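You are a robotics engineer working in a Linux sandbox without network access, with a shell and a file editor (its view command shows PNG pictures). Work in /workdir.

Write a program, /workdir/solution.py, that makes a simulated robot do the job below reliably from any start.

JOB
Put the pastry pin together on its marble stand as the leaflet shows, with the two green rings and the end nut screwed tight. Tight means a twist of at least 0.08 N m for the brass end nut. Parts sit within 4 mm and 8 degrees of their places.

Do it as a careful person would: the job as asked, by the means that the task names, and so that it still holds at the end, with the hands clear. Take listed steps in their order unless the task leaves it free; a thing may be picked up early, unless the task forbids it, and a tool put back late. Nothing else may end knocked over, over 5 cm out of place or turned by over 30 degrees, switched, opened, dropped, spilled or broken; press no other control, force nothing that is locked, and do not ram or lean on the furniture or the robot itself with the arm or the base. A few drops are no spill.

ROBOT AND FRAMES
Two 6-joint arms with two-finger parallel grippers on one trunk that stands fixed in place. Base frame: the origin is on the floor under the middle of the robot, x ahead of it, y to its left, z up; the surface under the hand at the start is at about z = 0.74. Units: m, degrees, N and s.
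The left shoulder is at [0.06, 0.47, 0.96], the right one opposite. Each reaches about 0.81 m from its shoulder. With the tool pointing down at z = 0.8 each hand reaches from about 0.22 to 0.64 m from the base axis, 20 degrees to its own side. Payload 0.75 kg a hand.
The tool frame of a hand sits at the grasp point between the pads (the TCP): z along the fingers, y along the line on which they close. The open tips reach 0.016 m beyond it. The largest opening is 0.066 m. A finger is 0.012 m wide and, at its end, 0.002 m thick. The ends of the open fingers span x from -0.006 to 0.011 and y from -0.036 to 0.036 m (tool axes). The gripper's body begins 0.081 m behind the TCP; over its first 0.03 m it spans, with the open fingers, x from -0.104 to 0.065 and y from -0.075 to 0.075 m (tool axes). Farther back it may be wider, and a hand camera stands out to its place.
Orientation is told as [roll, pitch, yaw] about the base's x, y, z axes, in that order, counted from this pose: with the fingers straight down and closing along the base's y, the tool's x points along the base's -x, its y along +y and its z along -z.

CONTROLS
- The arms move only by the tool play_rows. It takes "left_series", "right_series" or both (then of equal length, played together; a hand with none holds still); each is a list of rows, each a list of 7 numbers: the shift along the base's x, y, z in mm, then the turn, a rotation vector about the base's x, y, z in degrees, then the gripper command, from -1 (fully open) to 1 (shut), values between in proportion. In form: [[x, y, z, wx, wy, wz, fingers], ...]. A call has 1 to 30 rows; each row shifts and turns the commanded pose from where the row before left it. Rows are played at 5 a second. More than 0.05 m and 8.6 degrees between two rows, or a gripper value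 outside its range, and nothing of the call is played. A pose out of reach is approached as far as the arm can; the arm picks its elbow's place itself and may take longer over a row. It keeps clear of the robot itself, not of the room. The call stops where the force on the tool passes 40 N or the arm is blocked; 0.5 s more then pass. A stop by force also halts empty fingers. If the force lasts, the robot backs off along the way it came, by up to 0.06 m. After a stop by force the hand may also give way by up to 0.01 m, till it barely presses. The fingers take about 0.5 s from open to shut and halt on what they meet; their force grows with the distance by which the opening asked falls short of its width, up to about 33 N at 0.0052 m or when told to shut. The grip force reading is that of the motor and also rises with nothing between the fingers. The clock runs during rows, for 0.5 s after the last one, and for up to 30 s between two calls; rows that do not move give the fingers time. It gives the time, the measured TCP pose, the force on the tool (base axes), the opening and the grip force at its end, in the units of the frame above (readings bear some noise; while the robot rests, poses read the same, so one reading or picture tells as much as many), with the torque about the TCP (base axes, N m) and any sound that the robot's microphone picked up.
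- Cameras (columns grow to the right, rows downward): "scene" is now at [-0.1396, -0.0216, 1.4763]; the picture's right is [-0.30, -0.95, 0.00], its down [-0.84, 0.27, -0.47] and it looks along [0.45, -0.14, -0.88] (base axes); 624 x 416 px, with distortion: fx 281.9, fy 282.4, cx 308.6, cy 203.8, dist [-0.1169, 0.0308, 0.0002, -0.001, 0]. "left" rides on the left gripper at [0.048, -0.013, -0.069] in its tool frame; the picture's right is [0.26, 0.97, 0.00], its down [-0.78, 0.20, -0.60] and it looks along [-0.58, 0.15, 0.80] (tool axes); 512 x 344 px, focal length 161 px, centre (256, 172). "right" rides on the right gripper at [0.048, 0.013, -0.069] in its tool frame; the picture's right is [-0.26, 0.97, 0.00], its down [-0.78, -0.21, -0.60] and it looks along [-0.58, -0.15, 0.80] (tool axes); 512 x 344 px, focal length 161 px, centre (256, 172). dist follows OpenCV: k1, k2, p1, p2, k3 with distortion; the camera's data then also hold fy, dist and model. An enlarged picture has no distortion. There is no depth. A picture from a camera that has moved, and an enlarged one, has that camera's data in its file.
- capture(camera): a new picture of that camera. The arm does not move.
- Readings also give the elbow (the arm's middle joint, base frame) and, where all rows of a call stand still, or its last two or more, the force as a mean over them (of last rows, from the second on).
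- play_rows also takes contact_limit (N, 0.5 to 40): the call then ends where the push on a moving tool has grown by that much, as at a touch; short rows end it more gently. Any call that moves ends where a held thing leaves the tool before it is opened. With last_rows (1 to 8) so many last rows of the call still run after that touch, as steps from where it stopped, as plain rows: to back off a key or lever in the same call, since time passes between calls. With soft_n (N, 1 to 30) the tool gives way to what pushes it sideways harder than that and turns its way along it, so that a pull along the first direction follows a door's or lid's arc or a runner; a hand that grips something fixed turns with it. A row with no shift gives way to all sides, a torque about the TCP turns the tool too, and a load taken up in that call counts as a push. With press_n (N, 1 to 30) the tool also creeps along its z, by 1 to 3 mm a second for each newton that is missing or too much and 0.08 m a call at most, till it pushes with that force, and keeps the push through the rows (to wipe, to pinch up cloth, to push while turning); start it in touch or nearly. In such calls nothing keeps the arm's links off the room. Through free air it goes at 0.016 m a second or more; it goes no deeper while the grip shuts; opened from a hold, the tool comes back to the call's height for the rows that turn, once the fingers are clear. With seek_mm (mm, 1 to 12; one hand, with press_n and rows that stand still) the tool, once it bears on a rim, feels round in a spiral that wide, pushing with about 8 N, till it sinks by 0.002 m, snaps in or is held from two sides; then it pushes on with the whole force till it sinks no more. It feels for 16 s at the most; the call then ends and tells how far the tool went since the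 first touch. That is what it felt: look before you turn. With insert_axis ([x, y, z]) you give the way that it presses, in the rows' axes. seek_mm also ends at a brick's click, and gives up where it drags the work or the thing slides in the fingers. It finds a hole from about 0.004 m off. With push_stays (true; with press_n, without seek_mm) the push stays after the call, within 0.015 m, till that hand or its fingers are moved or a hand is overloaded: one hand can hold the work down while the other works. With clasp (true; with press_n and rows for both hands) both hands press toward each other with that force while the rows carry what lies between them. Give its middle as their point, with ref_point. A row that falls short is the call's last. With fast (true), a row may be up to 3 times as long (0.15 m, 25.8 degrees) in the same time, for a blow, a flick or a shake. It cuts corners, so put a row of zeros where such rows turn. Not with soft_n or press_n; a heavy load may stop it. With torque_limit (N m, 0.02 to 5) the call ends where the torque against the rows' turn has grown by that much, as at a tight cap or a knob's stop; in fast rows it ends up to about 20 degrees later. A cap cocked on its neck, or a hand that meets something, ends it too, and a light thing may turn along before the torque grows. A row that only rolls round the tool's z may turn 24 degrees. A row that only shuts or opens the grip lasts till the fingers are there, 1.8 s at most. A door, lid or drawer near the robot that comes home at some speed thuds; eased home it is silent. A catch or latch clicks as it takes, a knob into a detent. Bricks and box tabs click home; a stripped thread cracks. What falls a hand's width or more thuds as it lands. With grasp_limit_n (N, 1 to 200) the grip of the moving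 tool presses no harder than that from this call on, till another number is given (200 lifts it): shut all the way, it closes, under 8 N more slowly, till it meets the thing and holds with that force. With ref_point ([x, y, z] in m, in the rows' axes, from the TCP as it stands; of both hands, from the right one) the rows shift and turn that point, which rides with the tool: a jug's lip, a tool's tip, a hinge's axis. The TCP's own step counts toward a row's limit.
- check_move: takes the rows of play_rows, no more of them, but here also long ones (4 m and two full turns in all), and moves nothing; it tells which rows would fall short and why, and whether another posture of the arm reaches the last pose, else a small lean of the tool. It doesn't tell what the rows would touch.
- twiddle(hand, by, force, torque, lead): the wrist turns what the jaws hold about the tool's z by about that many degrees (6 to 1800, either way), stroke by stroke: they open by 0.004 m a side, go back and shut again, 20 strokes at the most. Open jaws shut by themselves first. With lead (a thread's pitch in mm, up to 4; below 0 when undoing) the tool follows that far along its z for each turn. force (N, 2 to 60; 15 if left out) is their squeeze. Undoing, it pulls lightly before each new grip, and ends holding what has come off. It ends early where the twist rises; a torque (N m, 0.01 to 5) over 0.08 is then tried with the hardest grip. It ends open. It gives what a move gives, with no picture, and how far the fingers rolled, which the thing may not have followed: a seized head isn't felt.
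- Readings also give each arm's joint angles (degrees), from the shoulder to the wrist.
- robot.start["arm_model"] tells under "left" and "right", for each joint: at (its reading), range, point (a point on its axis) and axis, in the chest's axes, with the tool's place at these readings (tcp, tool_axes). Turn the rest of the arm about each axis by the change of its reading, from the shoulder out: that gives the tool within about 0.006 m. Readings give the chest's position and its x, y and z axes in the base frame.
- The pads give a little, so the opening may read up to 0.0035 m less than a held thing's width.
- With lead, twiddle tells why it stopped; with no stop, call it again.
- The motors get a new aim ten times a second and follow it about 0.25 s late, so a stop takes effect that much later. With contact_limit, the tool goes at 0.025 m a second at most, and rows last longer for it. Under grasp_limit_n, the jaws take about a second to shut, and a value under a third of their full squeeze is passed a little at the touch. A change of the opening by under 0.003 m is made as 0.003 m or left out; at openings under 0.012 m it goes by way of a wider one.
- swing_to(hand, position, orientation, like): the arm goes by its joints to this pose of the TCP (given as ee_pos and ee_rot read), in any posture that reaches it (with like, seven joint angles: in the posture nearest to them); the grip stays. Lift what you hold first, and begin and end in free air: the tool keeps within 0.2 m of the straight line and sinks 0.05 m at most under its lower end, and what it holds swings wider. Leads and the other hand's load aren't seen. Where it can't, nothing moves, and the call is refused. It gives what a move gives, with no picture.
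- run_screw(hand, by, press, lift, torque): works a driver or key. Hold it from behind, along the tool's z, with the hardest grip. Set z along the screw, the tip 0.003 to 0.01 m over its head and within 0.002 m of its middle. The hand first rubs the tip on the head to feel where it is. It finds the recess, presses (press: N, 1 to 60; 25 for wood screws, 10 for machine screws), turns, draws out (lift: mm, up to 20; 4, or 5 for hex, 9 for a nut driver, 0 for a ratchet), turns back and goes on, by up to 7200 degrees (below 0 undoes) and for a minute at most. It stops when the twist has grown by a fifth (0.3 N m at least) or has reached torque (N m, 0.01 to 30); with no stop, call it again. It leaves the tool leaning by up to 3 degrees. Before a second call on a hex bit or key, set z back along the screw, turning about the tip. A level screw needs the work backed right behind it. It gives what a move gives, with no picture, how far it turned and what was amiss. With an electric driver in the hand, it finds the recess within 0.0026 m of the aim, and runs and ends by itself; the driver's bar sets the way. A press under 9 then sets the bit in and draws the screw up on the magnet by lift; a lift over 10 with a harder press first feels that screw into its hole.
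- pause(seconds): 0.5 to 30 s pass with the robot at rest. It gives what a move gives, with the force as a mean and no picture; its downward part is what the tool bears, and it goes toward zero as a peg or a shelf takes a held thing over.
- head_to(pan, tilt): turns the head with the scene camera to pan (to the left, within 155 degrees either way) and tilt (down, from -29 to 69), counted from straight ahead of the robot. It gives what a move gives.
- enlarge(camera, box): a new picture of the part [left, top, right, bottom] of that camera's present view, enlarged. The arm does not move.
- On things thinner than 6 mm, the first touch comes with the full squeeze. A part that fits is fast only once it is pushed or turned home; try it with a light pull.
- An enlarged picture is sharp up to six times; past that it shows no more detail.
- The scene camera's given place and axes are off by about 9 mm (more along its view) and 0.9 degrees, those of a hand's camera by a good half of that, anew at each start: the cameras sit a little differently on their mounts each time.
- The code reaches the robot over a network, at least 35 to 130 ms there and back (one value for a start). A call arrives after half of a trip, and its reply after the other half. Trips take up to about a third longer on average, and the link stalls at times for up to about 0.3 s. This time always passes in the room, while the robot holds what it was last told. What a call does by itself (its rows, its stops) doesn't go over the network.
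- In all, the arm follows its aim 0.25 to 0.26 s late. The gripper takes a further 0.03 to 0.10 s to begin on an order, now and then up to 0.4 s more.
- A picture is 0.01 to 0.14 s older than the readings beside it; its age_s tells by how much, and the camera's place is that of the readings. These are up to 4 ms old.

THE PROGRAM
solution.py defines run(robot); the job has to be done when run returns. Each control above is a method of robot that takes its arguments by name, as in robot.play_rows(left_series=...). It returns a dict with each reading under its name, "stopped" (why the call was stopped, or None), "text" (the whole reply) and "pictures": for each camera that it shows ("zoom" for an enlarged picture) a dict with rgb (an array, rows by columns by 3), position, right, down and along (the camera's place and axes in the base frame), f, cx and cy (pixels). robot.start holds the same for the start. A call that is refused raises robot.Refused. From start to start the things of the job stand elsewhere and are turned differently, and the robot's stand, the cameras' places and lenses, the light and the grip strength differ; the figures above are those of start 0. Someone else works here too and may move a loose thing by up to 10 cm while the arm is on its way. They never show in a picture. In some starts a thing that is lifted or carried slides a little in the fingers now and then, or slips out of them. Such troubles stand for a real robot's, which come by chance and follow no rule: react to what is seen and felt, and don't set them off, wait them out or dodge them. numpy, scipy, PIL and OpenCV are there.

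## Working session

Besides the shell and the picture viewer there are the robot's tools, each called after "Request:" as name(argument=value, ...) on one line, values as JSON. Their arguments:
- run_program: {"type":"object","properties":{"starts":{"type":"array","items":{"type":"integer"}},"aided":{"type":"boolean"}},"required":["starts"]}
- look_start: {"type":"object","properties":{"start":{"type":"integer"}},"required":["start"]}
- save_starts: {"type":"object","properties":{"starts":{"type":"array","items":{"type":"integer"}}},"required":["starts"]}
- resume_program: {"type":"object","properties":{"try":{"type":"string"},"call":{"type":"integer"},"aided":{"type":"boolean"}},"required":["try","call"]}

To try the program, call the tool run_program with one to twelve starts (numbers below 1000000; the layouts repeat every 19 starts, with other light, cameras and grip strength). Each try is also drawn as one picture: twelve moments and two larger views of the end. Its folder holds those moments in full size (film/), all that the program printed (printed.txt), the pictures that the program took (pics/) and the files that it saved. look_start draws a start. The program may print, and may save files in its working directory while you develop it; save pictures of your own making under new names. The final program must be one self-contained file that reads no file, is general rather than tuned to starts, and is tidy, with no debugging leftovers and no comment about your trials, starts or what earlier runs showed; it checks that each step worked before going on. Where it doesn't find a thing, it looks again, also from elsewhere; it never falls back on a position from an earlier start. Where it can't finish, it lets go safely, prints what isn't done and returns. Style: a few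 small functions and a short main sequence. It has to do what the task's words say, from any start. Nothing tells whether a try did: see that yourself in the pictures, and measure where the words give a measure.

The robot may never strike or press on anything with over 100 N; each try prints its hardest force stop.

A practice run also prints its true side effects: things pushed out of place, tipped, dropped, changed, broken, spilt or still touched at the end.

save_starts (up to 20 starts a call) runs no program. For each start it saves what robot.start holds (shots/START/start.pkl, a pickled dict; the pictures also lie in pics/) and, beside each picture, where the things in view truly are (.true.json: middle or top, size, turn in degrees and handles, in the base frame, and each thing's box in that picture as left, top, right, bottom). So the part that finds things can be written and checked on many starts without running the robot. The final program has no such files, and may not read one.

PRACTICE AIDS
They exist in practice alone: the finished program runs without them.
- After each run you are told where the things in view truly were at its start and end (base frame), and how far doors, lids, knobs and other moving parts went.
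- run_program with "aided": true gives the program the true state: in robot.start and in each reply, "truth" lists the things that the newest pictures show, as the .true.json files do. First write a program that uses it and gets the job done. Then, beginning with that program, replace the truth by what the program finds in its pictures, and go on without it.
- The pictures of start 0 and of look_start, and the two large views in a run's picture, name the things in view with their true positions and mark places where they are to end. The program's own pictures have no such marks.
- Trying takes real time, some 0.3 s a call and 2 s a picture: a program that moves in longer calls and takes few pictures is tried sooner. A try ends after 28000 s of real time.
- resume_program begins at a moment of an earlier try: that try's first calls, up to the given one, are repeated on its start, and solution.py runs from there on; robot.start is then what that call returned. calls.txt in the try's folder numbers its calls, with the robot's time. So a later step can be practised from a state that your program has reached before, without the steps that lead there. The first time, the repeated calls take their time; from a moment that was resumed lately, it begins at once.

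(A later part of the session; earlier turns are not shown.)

```bash
cd /workdir && cat src/d_bench.py
```

```text
# ---------------------------------------------------------------- what stands where

AXIS_HEIGHT, RING_SEAT, FLANGE_SEAT, NUT_SEAT, ROD_LENGTH = 49.9, 84.5, 90, 160, 260
INNERMOST = {BARREL: -np.inf, RING: RING_SEAT, AXLE: FLANGE_SEAT, HANDLE: FLANGE_SEAT, NUT: NUT_SEAT}
MIDDLE, SURVEYED = [450, 0, 0], grid(np.arange(-210, 211, 3), np.arange(-450, 451, 3), [0])
LEVEL = spread(9, 0.5, 9, 0.3, 3, 0)
UPRIGHT = spread(9, 9, 0.3, 0.3, 0.3, 0)
FALLEN = spread(9, 3, 9, 3, 5, 0)
ASKEW = spread(6, 6, 5, 7, 7, 0)
SLIDING = spread(0.4, 0.4, 1, 0.25, 0.25, 0)
NUDGED = spread(1, 0, 1, 0, 0.5, 0)
HEAD_ERROR = spread(9, 9, 9, 0.9, 0.9, 0.9)
TINTS = {'green ring': lambda green, blue, light: (green > 0.45) & (green - blue > 0.3),
         'loose handle': lambda green, blue, light: (light < -0.3) & (green < 0.1),
         'end nut': lambda green, blue, light: (blue < -0.3) & (green > -0.2)}


class Bench:
    """The arms and all that is known about the table; it reaches at least to `corner`, at the near right."""

    def __init__(self, robot):
        self.robot, self.arms = robot, []
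        self.left, self.right = Arm(robot, 'left', self.arms), Arm(robot, 'right', self.arms)
        self.neck = Thing('neck')
        self.head, self.lens = Thing('scene', on=self.neck), None
        self.stand, self.leaflet = Thing('stand', STAND), Thing('leaflet', LEAFLET)
        self.cradle = Thing('stand', place=shift(y=AXIS_HEIGHT), on=self.stand)
        self.barrel, self.axle = Thing('barrel', BARREL), Thing('axle', AXLE)
        self.handle, self.nut = Thing('loose handle', HANDLE), Thing('end nut', NUT)
        self.rings = [Thing('green ring', RING), Thing('green ring', RING)]
        self.parts = [self.barrel, self.axle, self.handle, self.nut, *self.rings]
        self.things, self.clutter, self.corner = [], np.zeros((0, 3)), np.array([450, 0])
        self.torques, self.twist = [], 0

    def mounted(self):
        return [part for part in self.parts if part.on in (self.stand, self.barrel)]

    def seat(self, side, distance):
        """A place on the barrel's axis, with its z pointing outward on that side."""
        return Thing('pin', place=turn(y=90 - 90 * side) @ shift(z=distance), on=self.barrel)

    def obstacles(self, *but):
        """Points on the known things, and on the clutter."""
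        known = [carry(thing.pose, thing.shape.cloud) for thing in self.things if thing not in but]
        return np.vstack([np.zeros((0, 3)), *known]), self.clutter

    def turn_head(self, tilt):
        self.robot.head_to(pan=0, tilt=tilt)
        self.lens = picture = self.robot.capture(camera='scene')['pictures']['scene']
        axes = Rotation.from_matrix(np.c_[picture['right'], picture['down'], picture['along']])
        self.neck.put(pose(np.array(picture['position']) * 1000, axes.as_matrix()))

    def scene_view(self, *regions):
        """A picture from the head that takes in all these sets of points."""
        back = inv(self.head.pose)
        pictures = [enlarged(self.robot, 'scene', self.lens, carry(back, points), 6) for points in regions]
        return View(self.head, joined(pictures))

    def table_view(self):
        return self.scene_view(*[grid([260, 640], span, [TABLE, TABLE + 60]) for span in ([-440, 20], [-20, 440])])

    def survey(self):
        """Find the large things from the head; they also set the camera's pose right."""
        view, self.things = self.table_view(), []
        found = self.search(view, self.stand, doubt=spread(9, 14, 9, 0, 3, 0))
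        level = shift(z=TABLE - self.stand.pose[2, 3])
        self.stand.put(level @ self.stand.pose)
        self.head.put((level if found else np.eye(4)) @ self.head.pose, self.neck)
        if not (found and self.search(view, self.barrel) and self.search(view, self.axle)):
            self.things = []
            raise Trouble('the stand, the barrel or the axle is not found')
        free = {self.head: HEAD_ERROR, self.stand: spread(9, 0, 9, 0, 3, 0), self.barrel: LEVEL, self.axle: LEVEL}
        fit(view, self.things, free)
        self.search(view, self.leaflet, self.stand.pose[:3, 3] + [110, 0, 0])

    def refresh(self):
        """See whether all is still where it was; look for what is not, with the hands' cameras too."""
        view, steps = self.table_view(), np.arange(-6, 6.1, 1.5)
        for thing in sorted([self.stand, *self.parts], key=lambda thing: thing.doubt is not None):
            if thing.on is None:
                view.screens, doubt = self.things, NUDGED * 9 if thing is self.stand else thing.doubt
                if doubt is None or not self.measure(view, [thing], {thing: doubt}, grid(steps, steps, [0]), least=0.6):
                    self.find(view, thing)
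        if self.mounted():
            seen = self.inspect()
            for part in self.mounted():
                if part not in seen or part.shape in (RING, NUT) and share(view, part, tinted(view, part)) < 0.25:
                    self.find(view, part)
        self.map_clutter(view)
        self.corner = np.min([self.corner] + [part.pose[:2, 3] for part in self.parts], axis=0)

    def find(self, view, thing):
        table = SURVEYED[::50] + MIDDLE + [0, 0, TABLE]
        from_hands = (self.search(arm.view(table), thing) for arm in self.arms if arm.calibrated)
        if not (self.search(view, thing) or any(from_hands)):
            raise Trouble(f'the {thing.name} is not found')

    def resting_poses(self, thing, close):
        """The ways in which the thing may rest, the usual one first, with how each may vary.

        Which way up the nut stands shows only from close by.
        """
        across, around = range(63, 118, 3), range(0, 360, 4)
        if thing in (self.stand, self.leaflet):
            return [([lying(0, h) for h in across], LEVEL)]
        if thing is self.barrel:
            return [([lying(41, h) for h in across], LEVEL),
                    ([lying(26, h) for h in around[:45]], FALLEN),
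                    ([lying(54, h) @ turn(x=lean) for h in across for lean in (-10, 0, 10)], ASKEW)]
        if thing is self.axle:
            return [([lying(26, h - 180) @ shift(z=95) for h in across], LEVEL),
                    ([lying(15, h) @ turn(x=-3.3) @ shift(z=95) for h in around], FALLEN)]
        (bottom, radius), top = thing.shape.outer[0], thing.shape.outer[-1, 0]
        ways = [([shift(z=TABLE - bottom)], UPRIGHT)]
        if thing in self.rings:
            outward = 90 - 60 * np.sign(offset(thing, self.cradle)[2])
            return ways + [([lying(12, h) @ turn(x=-lean) for h in around[::10] for lean in (55, 70, 82)], ASKEW),
                           ([lying(radius, outward + h) for h in around[:45:3]], FALLEN)]
        if thing is self.handle or close:
            ways.append(([shift(z=TABLE + top) @ turn(x=180)], UPRIGHT))
        return ways + [([toppled(thing, h) for h in around[::3]], FALLEN)]

    def search(self, view, thing, near=None, doubt=None):
        """Look for the thing near a point, or else all over the table; it is likelier where it last was."""
        centre, region = (MIDDLE, SURVEYED) if near is None else ([*near[:2], 0], SURVEYED / 3)
        others = [other for other in self.things if other not in (thing, self.leaflet)]
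        tint, before, tried = tinted(view, thing, centre, region), (thing.pose, thing.on), [(0.45, None, None)]
        for other in {*self.mounted()} - {thing} if thing.name in TINTS else ():
            tint[silhouette(view, other) > 0] = 0
        nearby, steps = cv2.dilate(cv2.blur(tint, (15, 15)), np.ones((31, 31))).clip(0, 0.35), np.arange(-6, 6.1, 1.5)
        for rank, (places, usual) in enumerate(self.resting_poses(thing, near is not None)):
            places, scores, view.screens = pose(centre) @ places, [], []
            for place in places:
                thing.put(place)
                spots = carry(place, thing.shape.corners.mean(0)) + region
                scores.append(view.scores([thing], region) * view.sample(nearby, spots))
            scores, view.screens = np.array(scores), others
            for _ in range(6):
                k, spot = np.unravel_index(scores.argmax(), scores.shape)
                scores[:, norm(region - region[spot], axis=1) < 15] = 0
                thing.put(pose(region[spot]) @ places[k])
                if not any(overlap(thing, other) for other in others):
                    free = {thing: usual if doubt is None else doubt}
                    quality = self.measure(view, [thing], free, grid(steps, steps, [0]))
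                    quality *= min(1, share(view, thing, tint) / 0.45)
                    strayed = min(norm((thing.pose - before[0])[:2, 3]), 200) * (thing in self.things)
                    tried.append((quality - 0.05 * (rank > 0) - strayed / 1500, thing.pose, usual))
            merit, place, usual = max(tried, key=lambda entry: entry[0])
            if merit > 0.72:
                break
        if place is None:
            thing.put(*before)
            return False
        thing.put(place)
        thing.doubt = usual
        self.things += [thing] * (thing not in self.things)
        return True

    def map_clutter(self, view):
        """Take every sharp edge that no known thing explains for something low that stands there."""
        slope = norm(np.dstack([cv2.Sobel(view.image, cv2.CV_32F, *d, scale=1 / 8) for d in ((1, 0), (0, 1))]), axis=2)
        for thing in self.things:
            slope[cv2.dilate(silhouette(view, thing), np.ones((11, 11))) > 0] = 0
        spots = grid(np.arange(240, 660, 7), np.arange(-480, 481, 7), [TABLE])
        spots = spots[view.sample(cv2.dilate(slope, np.ones((7, 7))), spots) > 9]
        self.clutter = np.vstack([spots + [0, 0, height] for height in (12, 29)])

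    def inspect(self, *held):
        """Measure from the head how far the parts on the pin, and these held ones, lie along it; returns those seen."""
        parts = self.mounted()
        view = self.scene_view(np.vstack([carry(t.pose, t.shape.corners * 1.1) for t in (self.stand, *parts, *held)]))
        view.screens, steps = self.things + self.left.hand() + self.right.hand(), np.arange(-12, 12.1, 0.75)
        view.camera = Thing('scene', place=self.head.pose)
        if not self.measure(view, [self.stand], {view.camera: HEAD_ERROR / 4}, grid(steps, steps, [0])):
            raise Trouble('the head does not see the stand')

        def seen(part, reach):
            along, riders = offset(part, self.barrel)[2], [ring for ring in self.rings if ring.on is part]
            outward = np.arange(-reach, reach + 0.1, 0.75).clip(INNERMOST[part.shape] - 1 - abs(along))
            rises, slack = (np.arange(-5, 6), part.on.grip.slack) if part in held else ([0], 0)
            shifts = grid([0], rises, outward * np.copysign(1, along)) @ self.stand.pose[:3, :3].T
            return self.measure(view, [part, *riders], {part: SLIDING * min(reach, 12) + slack}, shifts)

        return [part for part in (*parts, *held)
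                if seen(part, 20 if part in held else 12) or part in (self.barrel, self.axle) and seen(part, 45)]

    def look(self, arm, things, free, reach=5, focus=None, turns=(0,)):
        """Measure things with the hand's camera; this corrects both their poses and the arm's."""
        if focus is None:
            focus = np.vstack([carry(thing.pose, thing.shape.corners) for thing in things])
        view = arm.view((focus[:, None] + grid(*[[-reach - 8, reach + 8]] * 2, [0])).reshape(-1, 3), self.things)
        if arm.load:
            self.see_load(view, arm)
        steps = np.arange(-reach, reach + 0.1, 1 + reach / 40)
        shifts = grid(steps, steps, np.linspace(-1, 1, 5) * min(reach, 5 + reach / 5))
        moves = pivots(pose(things[0].pose[:3, 3]) @ turn(x=90), turns)
        return self.measure(view, things, {arm: arm.doubt, **free}, shifts, moves)

    def see_load(self, view, arm):
        """Measure how the load has slid and swung between the fingers; of the axle only the near end shows."""
        shown = Thing('axle', AXLE_END, on=self.axle) if arm.load is self.axle else arm.load
        swing = min(2.5, 330 / np.ptp(shown.shape.corners, axis=0).max())
        for reach, least in ((3, 0.6), (10, 0.45)):
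            steps = np.arange(-reach, reach + 0.1)
            shifts = grid(steps, [-1, 0, 1], steps) @ arm.pose[:3, :3].T
            moves = pivots(arm.pose @ shift(z=arm.grip.depth), steps * swing)
            if self.measure(view, [shown], {arm.load: arm.grip.slack * reach / 3}, shifts, moves, least):
                return
        raise Trouble(f'the {arm.load.name} is not seen in the hand')

    @staticmethod
    def measure(view, things, free, shifts, moves=(np.eye(4),), least=0.45):
        """Search the shifts after each of the moves, and fit from the best.

        Returns the fit's quality; a poor fit is undone and gives 0.
        """
        before, eye, found = {owner: owner.error for owner in free}, view.camera, []
        for move in moves:
            view.camera = Thing('trial', place=inv(move) @ eye.pose)
            scores = view.scores(things, shifts @ move[:3, :3])
            found.append((scores.max(), pose(shifts[scores.argmax()]) @ move))
        view.camera = eye
        quality, doubt = fit(view, things, free, max(found, key=lambda entry: entry[0])[1])
        for owner in free:
            if quality < least:
                owner.error = before[owner]
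            elif isinstance(owner, Arm):
                owner.doubt = doubt[:15, :15]
            else:
                owner.put(owner.pose, owner.on)
        return quality * (quality >= least)


def offset(thing, seat):
    """The thing's place as seen from its seat."""
    return carry(inv(seat.pose), thing.pose[:3, 3])


def toppled(part, heading):
    """The pose of the nut or the loose handle as it lies on its side."""
    return lying(part.shape.outer[0, 1], heading) @ turn(x=5.5 * (part.shape is HANDLE))


def overlap(thing, other):
    if other.shape is STAND:
        return STAND.distances(carry(inv(other.pose) @ thing.pose, thing.shape.cloud)).min() < -4
    return norm(offset(thing, other)) < (45 if thing.shape is other.shape else 25)


def silhouette(view, thing):
    mask = np.zeros(view.rgb.shape[:2], np.uint8)
    corners = view.project(carry(thing.pose, thing.shape.corners)).clip(0, view.size - 1).astype(np.int32)
    return cv2.fillConvexPoly(mask, cv2.convexHull(corners), 1)


def tinted(view, thing, centre=MIDDLE, region=SURVEYED):
    """Which pixels have the thing's colour, judged against that of the table in this region."""
    if thing.name not in TINTS:
        return np.ones(view.rgb.shape[:2], np.float32)
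    red, green, blue = np.log(cv2.GaussianBlur(view.rgb, (0, 0), 1) + 6.0).transpose(2, 0, 1)
    table = region[::50] * 0.65 + centre + [20, 40, TABLE]
    contrasts = [c - np.median(view.sample(c, table)) for c in (green - red, blue - green, green)]
    return np.float32(TINTS[thing.name](*contrasts))


def share(view, thing, mask):
    """How much of the thing's silhouette lies in the mask."""
    return mask[silhouette(view, thing) > 0].mean()


# ---------------------------------------------------------------- planning

ROOM = np.array([8, 8, 20, 20, 20, 20])
EASY_RANGE = [-170, -99, 45, -140, 28, -145], [170, 59, 173, 140, 113, 145]


def hold(station, tilt, pinch=(2, 0, 12)):
    """A part's pose in the tool that pinches its axis at `station`, leaning from it by `tilt`."""
    return pose(pinch) @ turn(x=180) @ turn(y=tilt) @ shift(z=-station)


def clearance(tool, points, *solids):
    """The room round each piece of the solids, which are given in the tool's frame."""
    near = carry(inv(tool), points[norm(points - tool[:3, 3], axis=1) < 270])
    return np.concatenate([solid.distances(near) for solid in solids])


def heights(tool, solid):
    """How high each piece of the solid is above the table or the robot's own deck."""
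    pieces = [carry(tool, piece).T for piece in solid.pieces]
    return np.array([(z - np.where(x < DECK_FRONT, DECK_TOP, TABLE)).min() for x, _, z in pieces])


def cost(arm, tool, fingers, obstacles):
    """How cramped and how strained the arm is with its tool at this pose."""
    q = arm.solve(tool)
    if q is None or heights(tool, BULK).min() < 8:
        return np.inf
    known, clutter = [clearance(tool, points, fingers, BULK) for points in obstacles]
    known[2:] = np.minimum(known[2:], heights(tool, BULK))
    crowding = [((ROOM - room).clip(0) ** 2).sum() / 10 + 30 * (room < 1).sum() for room in (known, clutter)]
    strain = (q - q.clip(*EASY_RANGE)) * [1, 3, 1, 1, 2, 1]
    return crowding[0] + crowding[1] / 4 + (strain ** 2).sum() / 25 + norm(q - arm.home) / 100


def best_spin(arm, places, held, obstacles, opening):
    """The cheapest turn about the part's axis for taking it through the places, and its cost."""
    fingers, costs = finger_shape(opening), []
    for spin in range(0, 360, 10):
        tools = [place @ turn(z=spin) @ inv(held) for place in places]
        reached = all(arm.solve(tool) is not None and arm.solve(lifted(tool, 50)) is not None for tool in tools)
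        costs.append((max(cost(arm, tool, fingers, obstacles) for tool in tools) if reached else np.inf, spin))
    return min(costs)


def lifted(tool, rise):
    """The tool's pose moved upward, square to the line on which the fingers close."""
    return pose(unit([0, 0, 1] - tool[2, 1] * tool[:3, 1]) * rise) @ tool


def travel(bench, arm, target):
    """Swing the arm to the target on the lowest way that keeps clear of things."""
    goal, points = arm.solve(target), np.vstack(bench.obstacles(arm.load))
    if goal is None:
        raise Trouble(f'the {arm.name} arm cannot reach its goal')
    solids = [finger_shape(arm.opening), BULK] + ([arm.burden()] if arm.load else [])

    def room(q):
        tool = arm.tool_at(q)
        return min(clearance(tool, points, *solids).min(), *[heights(tool, solid).min() for solid in solids])

    def raised(tool, rise):
        inward = unit(([380, 280 * arm.side, 0] - tool[:3, 3]) * [1, 1, 0])
        return arm.solve(pose(inward * rise / 3 + [0, 0, rise]) @ tool)

    enough, ways = min(30, room(arm.joints) - 3, room(goal) - 3), []
    for rises in sorted(grid(*[[0, 40, 90, 160]] * 2), key=sum):
        stops = [raised(tool, rise) for tool, rise in zip((arm.pose, target), rises) if rise]
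        if all(stop is not None for stop in stops):
            path = arm.sweep(stops + [goal])
            ways.append((min(map(room, path)), path))
            if ways[-1][0] >= enough:
                break
    arm.follow(max(ways, key=lambda way: way[0])[1])


def go_home(bench, arm):
    if norm(arm.joints - arm.home) > 5:
        travel(bench, arm, arm.tool_at(arm.home))
        arm.swing_home()


# ---------------------------------------------------------------- calibration

def calibrate_camera(arm):
    """Find how the hand's camera sits on its mount from where it sees the fingers."""
    for opening in (66, 40, 55):
        arm.set_fingers(opening)
        view = View(arm.camera, arm.robot.capture(camera=arm.name)['pictures'][arm.name])
        arm.camera.local = twist(CAMERA_MOUNT[arm.name])
        for reach, tilt in ((16, 0), (12, 0), (8, 0), (2, 0.5)):
            free, shifts = {arm.camera: spread(7, 7, 7, *[tilt] * 3)}, grid(*[np.linspace(-reach, reach, 21)] * 3)
            quality = Bench.measure(view, [arm.fingers()], free, shifts, least=0.1)
        if quality > 0.7:
            return
    raise Trouble(f'the {arm.name} camera does not show the fingers')


def viewpoints(bench, arm):
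    """Poses of the tool, well clear of things, from which its camera sees the stand."""
    centre, obstacles, fingers = shift(*bench.stand.pose[:2, 3], TABLE + 25), bench.obstacles(), finger_shape(66)
    tools, points = [], np.vstack(obstacles)
    for distance in (115, 160, 210):
        for tilt, spin in grid([-45, -25, 20, 35, 50], range(0, 360, 15)):
            tool = centre @ turn(z=spin) @ inv(hold(0, tilt, (10, 0, distance)))
            if cost(arm, tool, fingers, obstacles) < 12 and clearance(tool, points, fingers, BULK).min() > 38:
                tools.append(tool)
        if len(tools) > 14:
            break
    return tools


def calibrate_joints(bench, arm):
    """Look at the stand and the barrel from postures that differ as much as they can."""
    arm.error, arm.doubt = np.zeros(15), ARM_ERROR
    marks, tools = {thing: thing.pose for thing in (bench.stand, bench.barrel)}, viewpoints(bench, arm)
    visited, seen = [arm.home], 0
    while seen < 4:
        tools = [tool for tool in tools if arm.solve(tool) is not None]
        if not tools or len(visited) > seen + 2:
            raise Trouble(f'the {arm.name} hand does not see the stand and the barrel')
        apart = [min(norm((arm.solve(tool) - q) * [3, 2, 2, 1, 1, 0.7]) for q in visited) for tool in tools]
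        travel(bench, arm, tools.pop(np.argmax(apart) if seen else np.argmin(apart)))
        visited.append(arm.joints)
        reach, turns = (28, (-3, 0, 3)) if seen else (50, (-7, -3.5, 0, 3.5, 7))
        seen += bench.look(arm, list(marks), {bench.barrel: spread(1.5, 1.5, 1.5, 0.3, 0.5, 0)}, reach, turns=turns) > 0
    go_home(bench, arm)
    bench.refresh()
    if any(norm(gap(before, thing.pose)[:3]) > 7 for thing, before in marks.items()):
        raise Trouble('the stand or the barrel was moved meanwhile')
    arm.calibrated = True
```

```bash
cd /workdir && cat src/b_arm.py && cat src/dbg.py && cat lg.sh sm.sh mk.sh mkfinal.sh
```

```text
# ---------------------------------------------------------------- the arms

UPPER_ARM, FOREARM, HAND = np.array([59.55, 0, 300]), 300, 199.7
LOWEST = np.array([-170, -99, 16, -170, 12, -170])
HIGHEST = np.array([170, 66, 173, 170, 121, 170])
SAG, FRICTION = np.array([[0, -1.0, -0.47, 0, -0.08, 0], [0.27, 0.66, 0.44, 0.1, 0.1, 0.18]])
AIM_NOISE = np.array([0.12, 0.12, 0.17, 0.25, 0.16, 0.28])
LOCAL_ERROR = (0.7, 0.7, 0.7, 0.2, 0.2, 0.2)
ARM_ERROR = spread(*[2] * 6, 15, 15, 8, *LOCAL_ERROR)
CAMERA_MOUNT = {'right': [47.8, 12.65, -69.7, -25.67, -33.38, 100.8],
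                'left': [47.8, -12.65, -69.7, -31.14, -23.99, 72.44]}


def smooth(path, most):
    """Whether all postures of the path exist, and no joint turns by more than this from one to the next."""
    return all(q is not None for q in path) and abs(np.diff(path, axis=0)).max() < most


class Arm:
    """An arm that makes up for the errors of its readings and for the friction in its joints.

    `error` holds what the pictures tell about the readings: six joint offsets, a shift of
    the shoulder, and a small twist of the tool that is good near the last picture only.
    `lead` holds, for each joint, how far its aim must lie ahead: for sag and for friction.
    """

    def __init__(self, robot, name, pair):
        self.robot, self.name, self.pair, self.side = robot, name, pair, 1 if name == 'left' else -1
        pair.append(self)
        chest = pose(np.array(robot.start['chest position']) * 1000, np.array(robot.start['chest axes']).T)
        self.shoulder = chest @ pose(np.array(robot.start['arm_model'][name]['point'][1]) * 1000)
        self.signs = np.array([-self.side, 1, 1, -self.side, 1, -self.side])
        self.home = np.array([0, -20, 118, 0, 80, 0.0])
        self.error, self.doubt = np.zeros(15), ARM_ERROR
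        self.lead = np.c_[SAG, FRICTION]
        self.lead_doubt = np.array([np.diag([0.25, w / 5]) ** 2 for w in FRICTION])
        self.command, self.load, self.grip, self.way_back = -1, None, None, None
        self.calibrated = self.aim_known = False
        self.read(robot.start)
        self.sent, self.seen_from = self.forward(self.joints), self.joints
        self.camera = Thing(name, place=twist(CAMERA_MOUNT[name]), on=self)

    def forward(self, q):
        upper = turn(z=q[0]) @ turn(y=q[1])
        wrist = upper @ pose(UPPER_ARM) @ turn(y=q[2]) @ shift(z=FOREARM)
        return self.shoulder @ wrist @ turn(z=q[3]) @ turn(y=q[4]) @ turn(z=q[5]) @ shift(z=HAND)

    def tool_at(self, q):
        return pose(self.error[6:9]) @ self.forward(q + self.error[:6]) @ twist(self.error[9:])

    @property
    def pose(self):
        return self.tool_at(self.joints)

    def solve(self, target):
        """The joint readings at which the tool truly has this pose; None if out of reach."""
        wrist = inv(self.shoulder) @ pose(-self.error[6:9]) @ target @ inv(twist(self.error[9:])) @ shift(z=-HAND)
        (x, y, z), upper = wrist[:3, 3], norm(UPPER_ARM)
        cosine = (x * x + y * y + z * z - upper ** 2 - FOREARM ** 2) / (2 * upper * FOREARM)
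        if abs(cosine) >= 1:
            return None
        bend, kink = np.arccos(cosine), np.arctan2(UPPER_ARM[0], UPPER_ARM[2])
        lean = np.arctan2(np.hypot(x, y), z) - np.arctan2(FOREARM * np.sin(bend), upper + FOREARM * cosine)
        q = np.degrees([np.arctan2(y, x), lean - kink, bend + kink])
        m = turn(y=-q[1] - q[2]) @ turn(z=-q[0]) @ wrist
        rest = np.arctan2([m[1, 2], np.hypot(m[0, 2], m[1, 2]), m[2, 1]], [m[0, 2], m[2, 2], -m[2, 0]])
        q = np.r_[q, np.degrees(rest)] - self.error[:6]
        return q if (q > LOWEST).all() and (q < HIGHEST).all() else None

    def read(self, reply):
        """Take in a reply; the tool's position is read more finely than the joints and refines them."""
        q = np.delete(reply[self.name + '_joint angles'], 2) * self.signs
        tool = self.forward(q)
        slope = np.array([self.forward(q + d)[:3, 3] - tool[:3, 3] for d in np.eye(6) * 0.01]).T * 100
        miss = np.array(reply[self.name + '_ee_pos']) * 1000 - tool[:3, 3]
        self.joints = q + slope.T @ np.linalg.solve(slope @ slope.T + np.eye(3), miss)
        self.opening = reply[self.name + '_gripper_width'] * 1000
        self.reply = reply

    def order(self, control, **arguments):
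        """Work one of the robot's controls; its reply tells about both arms."""
        reply = getattr(self.robot, control)(**arguments)
        for arm in self.pair:
            arm.read(reply)
        return reply

    def play(self, aims):
        """Send the joints through these aims."""
        for first in range(0, len(aims), 30):
            rows, sent = [], self.sent
            for aim in aims[first:first + 30]:
                step = gap(sent, self.forward(aim))
                step = np.r_[step[:3].round(1), step[3:].round(2)]
                sent = nudged(sent, step)
                rows.append([*map(float, step), self.command])
            reply = self.order('play_rows', **{self.name + '_series': rows})
            self.sent = sent
            if reply['stopped'] or 'out of reach' in reply['text']:
                self.sent, self.aim_known = self.forward(self.joints), False
                raise Trouble(f'the {self.name} arm was stopped: {reply["stopped"] or "out of reach"}')

    def follow(self, path, learn=True):
        """Move along a path of joint readings, each joint's aim leading it by its friction."""
        sag, friction = self.lead.T
        ways, way = [], np.zeros(6)
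        for step in np.diff([self.joints, *path], axis=0):
            way = np.where(abs(step) > 0.02, np.sign(step), way)
            ways.append(way)
        aims = [q + sag + friction * w for q, w in zip([self.joints, *path], [ways[0], *ways])]
        moved = norm(path[-1] - self.joints)
        self.play([*aims[len(path) == 1:], aims[-1], aims[-1]])
        if learn and self.aim_known:
            self.learn_lead(aims[-1] - self.joints, way, moved)

    def learn_lead(self, needed, way, moved):
        for j, doubt in enumerate(self.lead_doubt):
            doubt += np.diag([min(0.02 + 0.006 * moved, 0.3), min(0.005 + 0.001 * moved, 0.03)]) ** 2
            if way[j]:
                row = np.array([1, way[j]])
                gain = doubt @ row / (row @ doubt @ row + AIM_NOISE[j] ** 2)
                self.lead[j] += gain * (needed[j] - row @ self.lead[j])
                doubt -= np.outer(gain, row @ doubt)
        self.lead[:, 1] = self.lead[:, 1].clip(0.3 * FRICTION, 2.5 * FRICTION)

    def relax(self):
        """Aim at the middle of the joints' friction, so that the arm does not creep while it waits."""
        self.play([self.joints + self.lead[:, 0]])

    def line(self, target, stride=10, learn=True):
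        """Move the tool straight to the target, about stride mm in a row."""
        start = self.pose
        whole = gap(start, target)
        count = max(1, int(norm(whole[:3]) / stride), int(norm(whole[3:]) / 3))
        path = [self.solve(nudged(start, whole * (k + 1) / count)) for k in range(count)]
        if not smooth([self.joints, *path], 45):
            raise Trouble(f'the {self.name} arm cannot reach along its way')
        self.follow(path, learn)

    def settle(self, target, within=1.0, stride=10):
        """Go to the target and correct until the tool is there or rests on something; returns the miss."""
        stuck = 0
        for _ in range(8):
            before = self.pose
            self.line(target, stride, learn=not stuck)
            miss = gap(self.pose, target)
            stuck += norm(gap(before, self.pose)[:3]) < 0.45
            if stuck > 1 or norm(miss[:3]) < within and norm(miss[3:]) < within * 0.6:
                break
        return norm(miss[:3])

    def drag(self, way, stride=2):
        """Shift the tool against friction: what it falls short by is added to the aim."""
        start, extra = self.pose, 1.5
        for _ in range(4):
            self.line(pose(way + unit(way) * extra) @ start, stride, learn=False)
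            short = (way - gap(start, self.pose)[:3]) @ unit(way)
            extra += min(short, 3)
            if short < 0.8:
                break
        self.relax()

    def sweep(self, stops):
        """The path through these postures; the tool's point goes straight wherever the joints can follow."""
        path = [self.joints]
        for stop in stops:
            way = stop - path[-1]
            pace = max(norm(gap(self.forward(q), self.forward(q + way / 20)) / ([28] * 3 + [6] * 3))
                       for q in np.linspace(path[-1], stop, 8))
            even = np.linspace(path[-1], stop, int(pace * 20) + 2)
            points = np.linspace(self.tool_at(path[-1])[:3, 3], self.tool_at(stop)[:3, 3], len(even))
            straight = [self.solve(pose(point, self.tool_at(q)[:3, :3])) for point, q in zip(points, even)]
            path += list(straight if smooth(straight, 12) else even)[1:]
        return path[1:]

    def swing_home(self):
        """Swing to the home posture; this also tells the program where the robot's aim lies."""
        tool = self.forward(self.home)
        angles = Rotation.from_matrix((tool @ turn(y=180))[:3, :3]).as_euler('xyz', degrees=True)
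        self.order('swing_to', hand=self.name, position=(tool[:3, 3] / 1000).tolist(), orientation=angles.tolist(),
                   like=np.insert(self.home * self.signs, 2, 0).tolist())
        self.sent, self.aim_known = tool, True

    def set_fingers(self, opening):
        self.command = float(np.clip(1 - opening / 33, -1, 1))
        self.order('play_rows', **{self.name + '_series': [[0] * 6 + [self.command]] * 3})

    def holds(self):
        return self.command == 1 and -5 < self.opening - self.grip.width < 2.5

    def fingers(self):
        return Thing('fingers', finger_shape(self.opening), on=self)

    def burden(self):
        """The room that the load takes up, in the tool's frame."""
        return Solid([carry(inv(self.pose) @ self.load.pose, self.load.shape.corners)])

    def hand(self):
        return [self.fingers(), Thing('hand', BULK, on=self)]

    def view(self, points, screens=()):
        """A picture of these points from the hand's camera."""
        kept = np.exp(-norm(self.joints - self.seen_from) / 60)
        fade = np.r_[np.ones(9), np.full(6, kept)]
        self.error, self.seen_from = self.error * fade, self.joints
        self.doubt = self.doubt * np.outer(fade, fade) + (1.02 - kept ** 2) * spread(*[0] * 9, *LOCAL_ERROR)
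        lens = self.robot.start['pictures'][self.name]
        picture = enlarged(self.robot, self.name, lens, carry(inv(self.camera.pose), points), 2.2)
        return View(self.camera, picture, [self.fingers(), *screens])

import pickle,time as _time,traceback,sys,io
_fit=fit; _n=[0]; QUIET=[False]; LOG=open('log.txt','w'); CALLS=[0]; RAW=open('raw.txt','w'); T0=_time.time()
def lying4(x,y,h,a): return shift(x,y)@lying(h,a)
def log(*a): print(f'[{CALLS[0]}]',*a,file=LOG,flush=True)
def fit(view,things,free,guess=None,**k):
    before={o:o.pose for o in free}; on={o:o.on.pose for o in free if getattr(o,'on',None)}
    q,c=_fit(view,things,free,guess,**k)
    if not QUIET[0]:
        if getattr(view,'number',None) is None: _n[0]+=1; view.number=_n[0]; view.drawn=[]
        view.drawn+=[t for t in things if t not in view.drawn]
        cv2.imwrite(f'f{view.number:03d}.jpg',draw(view,view.drawn)[...,::-1])
        log(f'f{view.number:03d}',view.camera.name,round(float(q),2),*[f'{o.name[-6:]}{np.round(gap(inv(on[o])@before[o],inv(o.on.pose)@o.pose) if o in on else gap(before[o],o.pose),1)}' for o in free])
    return q,c
_search=Bench.search
def search(self,view,thing,*a,**k):
    QUIET[0]=True; r=_search(self,view,thing,*a,**k); QUIET[0]=False; log('search',view.camera.name,thing.name,r,thing.pose[:3,3],thing.pose[:3,2]); return r
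Bench.search=search
_settle=Arm.settle
def settle(self,*a,**k):
    MISS.clear(); r=_settle(self,*a,**k); log('settle',self.name,*MISS); return r
MISS=[]; _line=Arm.line
def line(self,target,*a,**k):
    _line(self,target,*a,**k); g=gap(self.pose,target); MISS.append(f'{g[:3].round(1)}{norm(g[3:]):.1f}')
Arm.line=line
Arm.settle=settle
_setf=Arm.set_fingers
def set_fingers(self,o,**k):
    _setf(self,o,**k)
    if not o: log('fingers',self.name,o,'->',round(self.opening,1),self.reply[self.name+'_grasp_force'])
Arm.set_fingers=set_fingers
_ti=Trouble.__init__
def _tinit(s,*a): log('TROUBLE',*a,'@',' < '.join(f.name for f in traceback.extract_stack()[-2:-8:-1])); Exception.__init__(s,*a)
Trouble.__init__=_tinit
_at=Course.at
def at(s,*a,**k):
    if not getattr(s,'told',0): s.told=1; log('COURSE',s.arm.name,s.goal.name,'cost',round(s.cost,1),'spin',s.spin,'pen',s.grip.penalty)
    return _at(s,*a,**k)
Course.at=at
_turn=Crank.turn
def cturn(s,*a,**k):
    _turn(s,*a,**k); log('twist',s.angle,round(s.bench.torques[-1]-np.median(s.bench.torques),2))
Crank.turn=cturn
_share=share
def share(view,thing,mask):
    r=_share(view,thing,mask)
    if not QUIET[0]: log('share',round(float(r),2))
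    return r
_adv=advance
def advance(arm,part,seat,out,**k):
    a=offset(part,seat); p=arm.pose; _adv(arm,part,seat,out,**k); log('ADVANCE',part.name,a.round(1),out,'moved',gap(p,arm.pose)[:3].round(1))
_cs=shortfall
def shortfall(bench,part,seat):
    try: return _cs(bench,part,seat)
    finally: log('SEATED',part.name,offset(part,seat).round(1))
class Proxy:
    def __init__(s,r): s._r=r; s.start=r.start; s.Refused=r.Refused
    def __getattr__(s,n):
        def f(**k):
            try: r=getattr(s._r,n)(**k)
            except s.Refused as e: log('REFUSED',n,e); raise
            CALLS[0]+=1
            print(CALLS[0],n,str({a:(len(b),b[:2]) if 'series' in a else b for a,b in k.items()}),'\n   ',r['text'].replace('\n',' | '),file=RAW,flush=True)
            if r.get('stopped'): log('STOPPED',r['stopped'])
            odd=[l for l in r['text'].split('\n') if any(w in l for w in('heard','sound','slid','slip','microph'))]
            if odd: log('SOUND',odd)
            if 'truth' in r and n=='enlarge' and k['camera']=='scene':
                for t in r['truth']: TRUTH[t['name']+str(t['centre'][1]>0 if 'orange' in t['name'] else '')]=t
                LAST[:]=r['truth']
            return r
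        return f
TRUTH={}; LAST=[]
def truth(bench):
    r=bench.robot.capture(camera='scene')
    if 'truth' in r:
        st=[t for t in r['truth'] if 'stand' in t['name']]
        if not st: return log('TRUE no stand')
        y=st[0]['yaw']%180; S=lying4(*np.array(st[0]['centre'][:2])*1000,AXIS_HEIGHT,y)
        log('TRUE',st[0]['centre'],y,*[f"| {n} {np.round(carry(inv(S),np.array(t['centre'])*1000))} t{t['tilt']}" for n in ('barrel','green','axle','loose','brass') for t in r['truth'] if n in t['name']])
def load_error(bench,tag,poses):
    st=[t for t in LAST if 'stand' in t['name']]
    if not st: return
    S=lying4(*np.array(st[0]['centre'][:2])*1000,AXIS_HEIGHT,st[0]['yaw']%180)
    g=sorted([np.array(t['centre'])*1000 for t in LAST if 'green' in t['name'] and abs(t['centre'][2]-0.79)<0.003],key=lambda c:c[1])
    if len(g)==2 and 160<norm(g[1]-g[0])<175: S=lying4(*np.array(st[0]['centre'][:2])*1000,AXIS_HEIGHT,np.degrees(np.arctan2(*(g[1]-g[0])[1::-1])))
    for arm in bench.arms:
        if arm.load:
            p=arm.load; key={'axle':'axle','green ring':'green','loose handle':'loose','end nut':'brass','barrel':'barrel'}[p.name]
            z=p.shape.outer[[0,-1],0].mean(); M=inv(bench.cradle.pose)@poses[arm]; mine=carry(M,np.array([0,0,z]))
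            c=[(carry(inv(S),np.array(t['centre'])*1000),t) for t in LAST if key in t['name']]
            if c:
                true,t=min(c,key=lambda e:norm(e[0]-mine)); zw=poses[arm][:3,2]
                log('ERR',tag,p.name,(true-mine).round(1),'tilt',t['tilt'],round(np.degrees(np.arccos(zw[2])),1),'yaw',(t['yaw']+90)%180,round(np.degrees(np.arctan2(zw[1],zw[0]))%180,1),'at',true.round(1))
_insp=Bench.inspect
def inspect(s,*a):
    pre={arm:arm.load.pose for arm in s.arms if arm.load}
    r=_insp(s,*a); load_error(s,'pre',pre); load_error(s,'post',{arm:arm.load.pose for arm in pre}); 
    if s.axle in s.mounted():
        T={n:np.array(t['centre'])*1000 for n in('barrel','axle','brass','stand') for t in LAST if n in t['name']}; ax=s.cradle.pose[:3,2]
        if 'barrel' in T and 'stand' in T: log('AXIAL true barrel',((T['barrel']-T['stand'])@ax).round(1),*[f"{n} {((T[n]-T['barrel'])@ax+d).round(1)}" for n,d in(('axle',-95),('brass',-9)) if n in T],'| mine',offset(s.barrel,s.cradle)[2].round(1),offset(s.axle,s.barrel)[2].round(1),offset(s.nut,s.barrel)[2].round(1))
    return r
Bench.inspect=inspect
class _P(pickle.Pickler):
    def persistent_id(s,o):
        if isinstance(o,Proxy): return 'robot'
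        if isinstance(o,type) and o.__name__ in('Bench','Arm','Thing','Lathe','Solid','Grip','Course'): return 'c'+o.__name__
        for k in('STAND','LEAFLET','BARREL','RING','HANDLE','AXLE','NUT'):
            if o is globals()[k]: return 'c'+k
def checkpoint(bench):
    with open(f'c{CALLS[0]}.pkl','wb') as f:
        pickle.dump((CALLS[0],bench.robot.start),f); _P(f).dump(bench)
def restore(robot,path):
    class U(pickle.Unpickler):
        def persistent_load(s,p): return robot if p=='robot' else globals()[p[1:]]
    with open('/workdir/runs/'+path+'.pkl','rb') as f:
        CALLS[0],robot.start=pickle.load(f); b=U(f).load()
    for a in b.arms: a.pair=b.arms
    return b
_next=next_step
def next_step(bench):
    step=_next(bench); S=bench.cradle.pose
    log('HEAD',*[f"| {t.name} {np.round(carry(inv(S),t.pose[:3,3]),1)}" for t in bench.mounted()]); truth(bench); checkpoint(bench)
    log('STEP',step and step[0],f'real {_time.time()-T0:.0f}s'); return step
_fb=find_bore
def find_bore(bench,course):
    _fb(bench,course); log('BORE',offset(bench.axle,course.goal).round(1))
_hd=hold_down
def hold_down(bench,arm):
    _hd(bench,arm); log('PRESS',arm.name,MISS[-1],arm.reply[arm.name+'_ft_force'])
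_drag=Arm.drag
def drag(s,way,*a,**k):
    p=s.pose; _drag(s,way,*a,**k); log('DRAG',s.name,way.round(1),gap(p,s.pose)[:3].round(1))
Arm.drag=drag
_run=run; RESUME=None
def run(robot):
    global Bench
    robot=Proxy(robot)
    if RESUME:
        b=restore(robot,RESUME); Bench.__new__=lambda *a: b; Bench.__init__=lambda *a: None
    _run(robot)
#!/bin/bash
# lg.sh RUN 'grep pattern' [firstPic nPics]
d=$(ls -d /workdir/runs/$1* | head -1)
sed 's/  */ /g; s/\[ /[/g; s/-0\. /0 /g; s/-0\.\]/0]/g; s/\. / /g; s/\.\]/]/g' $d/log.txt | grep -E "${2:-.}" | cut -c1-${W:-260}
tail -n 12 $d/printed.txt
[ -n "$3" ] && python3 /workdir/tile.py /workdir/v/b.png 4 $(ls $d/f[0-9]*.jpg | tail -n +$3 | head -n ${4:-8})
true
#!/bin/bash
# sm.sh RUNNUMBER : short summary of every try of a batch
for d in /workdir/runs/$1_start*; do echo "== $(basename $d)"; 
sed 's/  */ /g; s/\[ /[/g; s/-0\. /0 /g; s/-0\.\]/0]/g; s/\. / /g; s/\.\]/]/g' $d/log.txt > /tmp/l.txt
grep -E "STEP|TROUBLE|SOUND|REFUS" /tmp/l.txt | sed 's/ real.*//; s/STEP //; s/ < run.*//; s/ the / /g' | tr '\n' ';' | cut -c1-${W:-1500}; echo
grep TRUE /tmp/l.txt | tail -1 | cut -c1-220;  tail -n 1 $d/printed.txt; done
#!/bin/bash
cd /workdir/src
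cat a_geom.py b_arm.py c_vis.py d_bench.py $(ls e_task.py 2>/dev/null) dbg_draw.py > ../lib.py
cat ../lib.py dbg.py $1 > ../solution.py
#!/bin/bash
cd /workdir/src
cat a_geom.py b_arm.py c_vis.py d_bench.py e_task.py > ../solution.py
```

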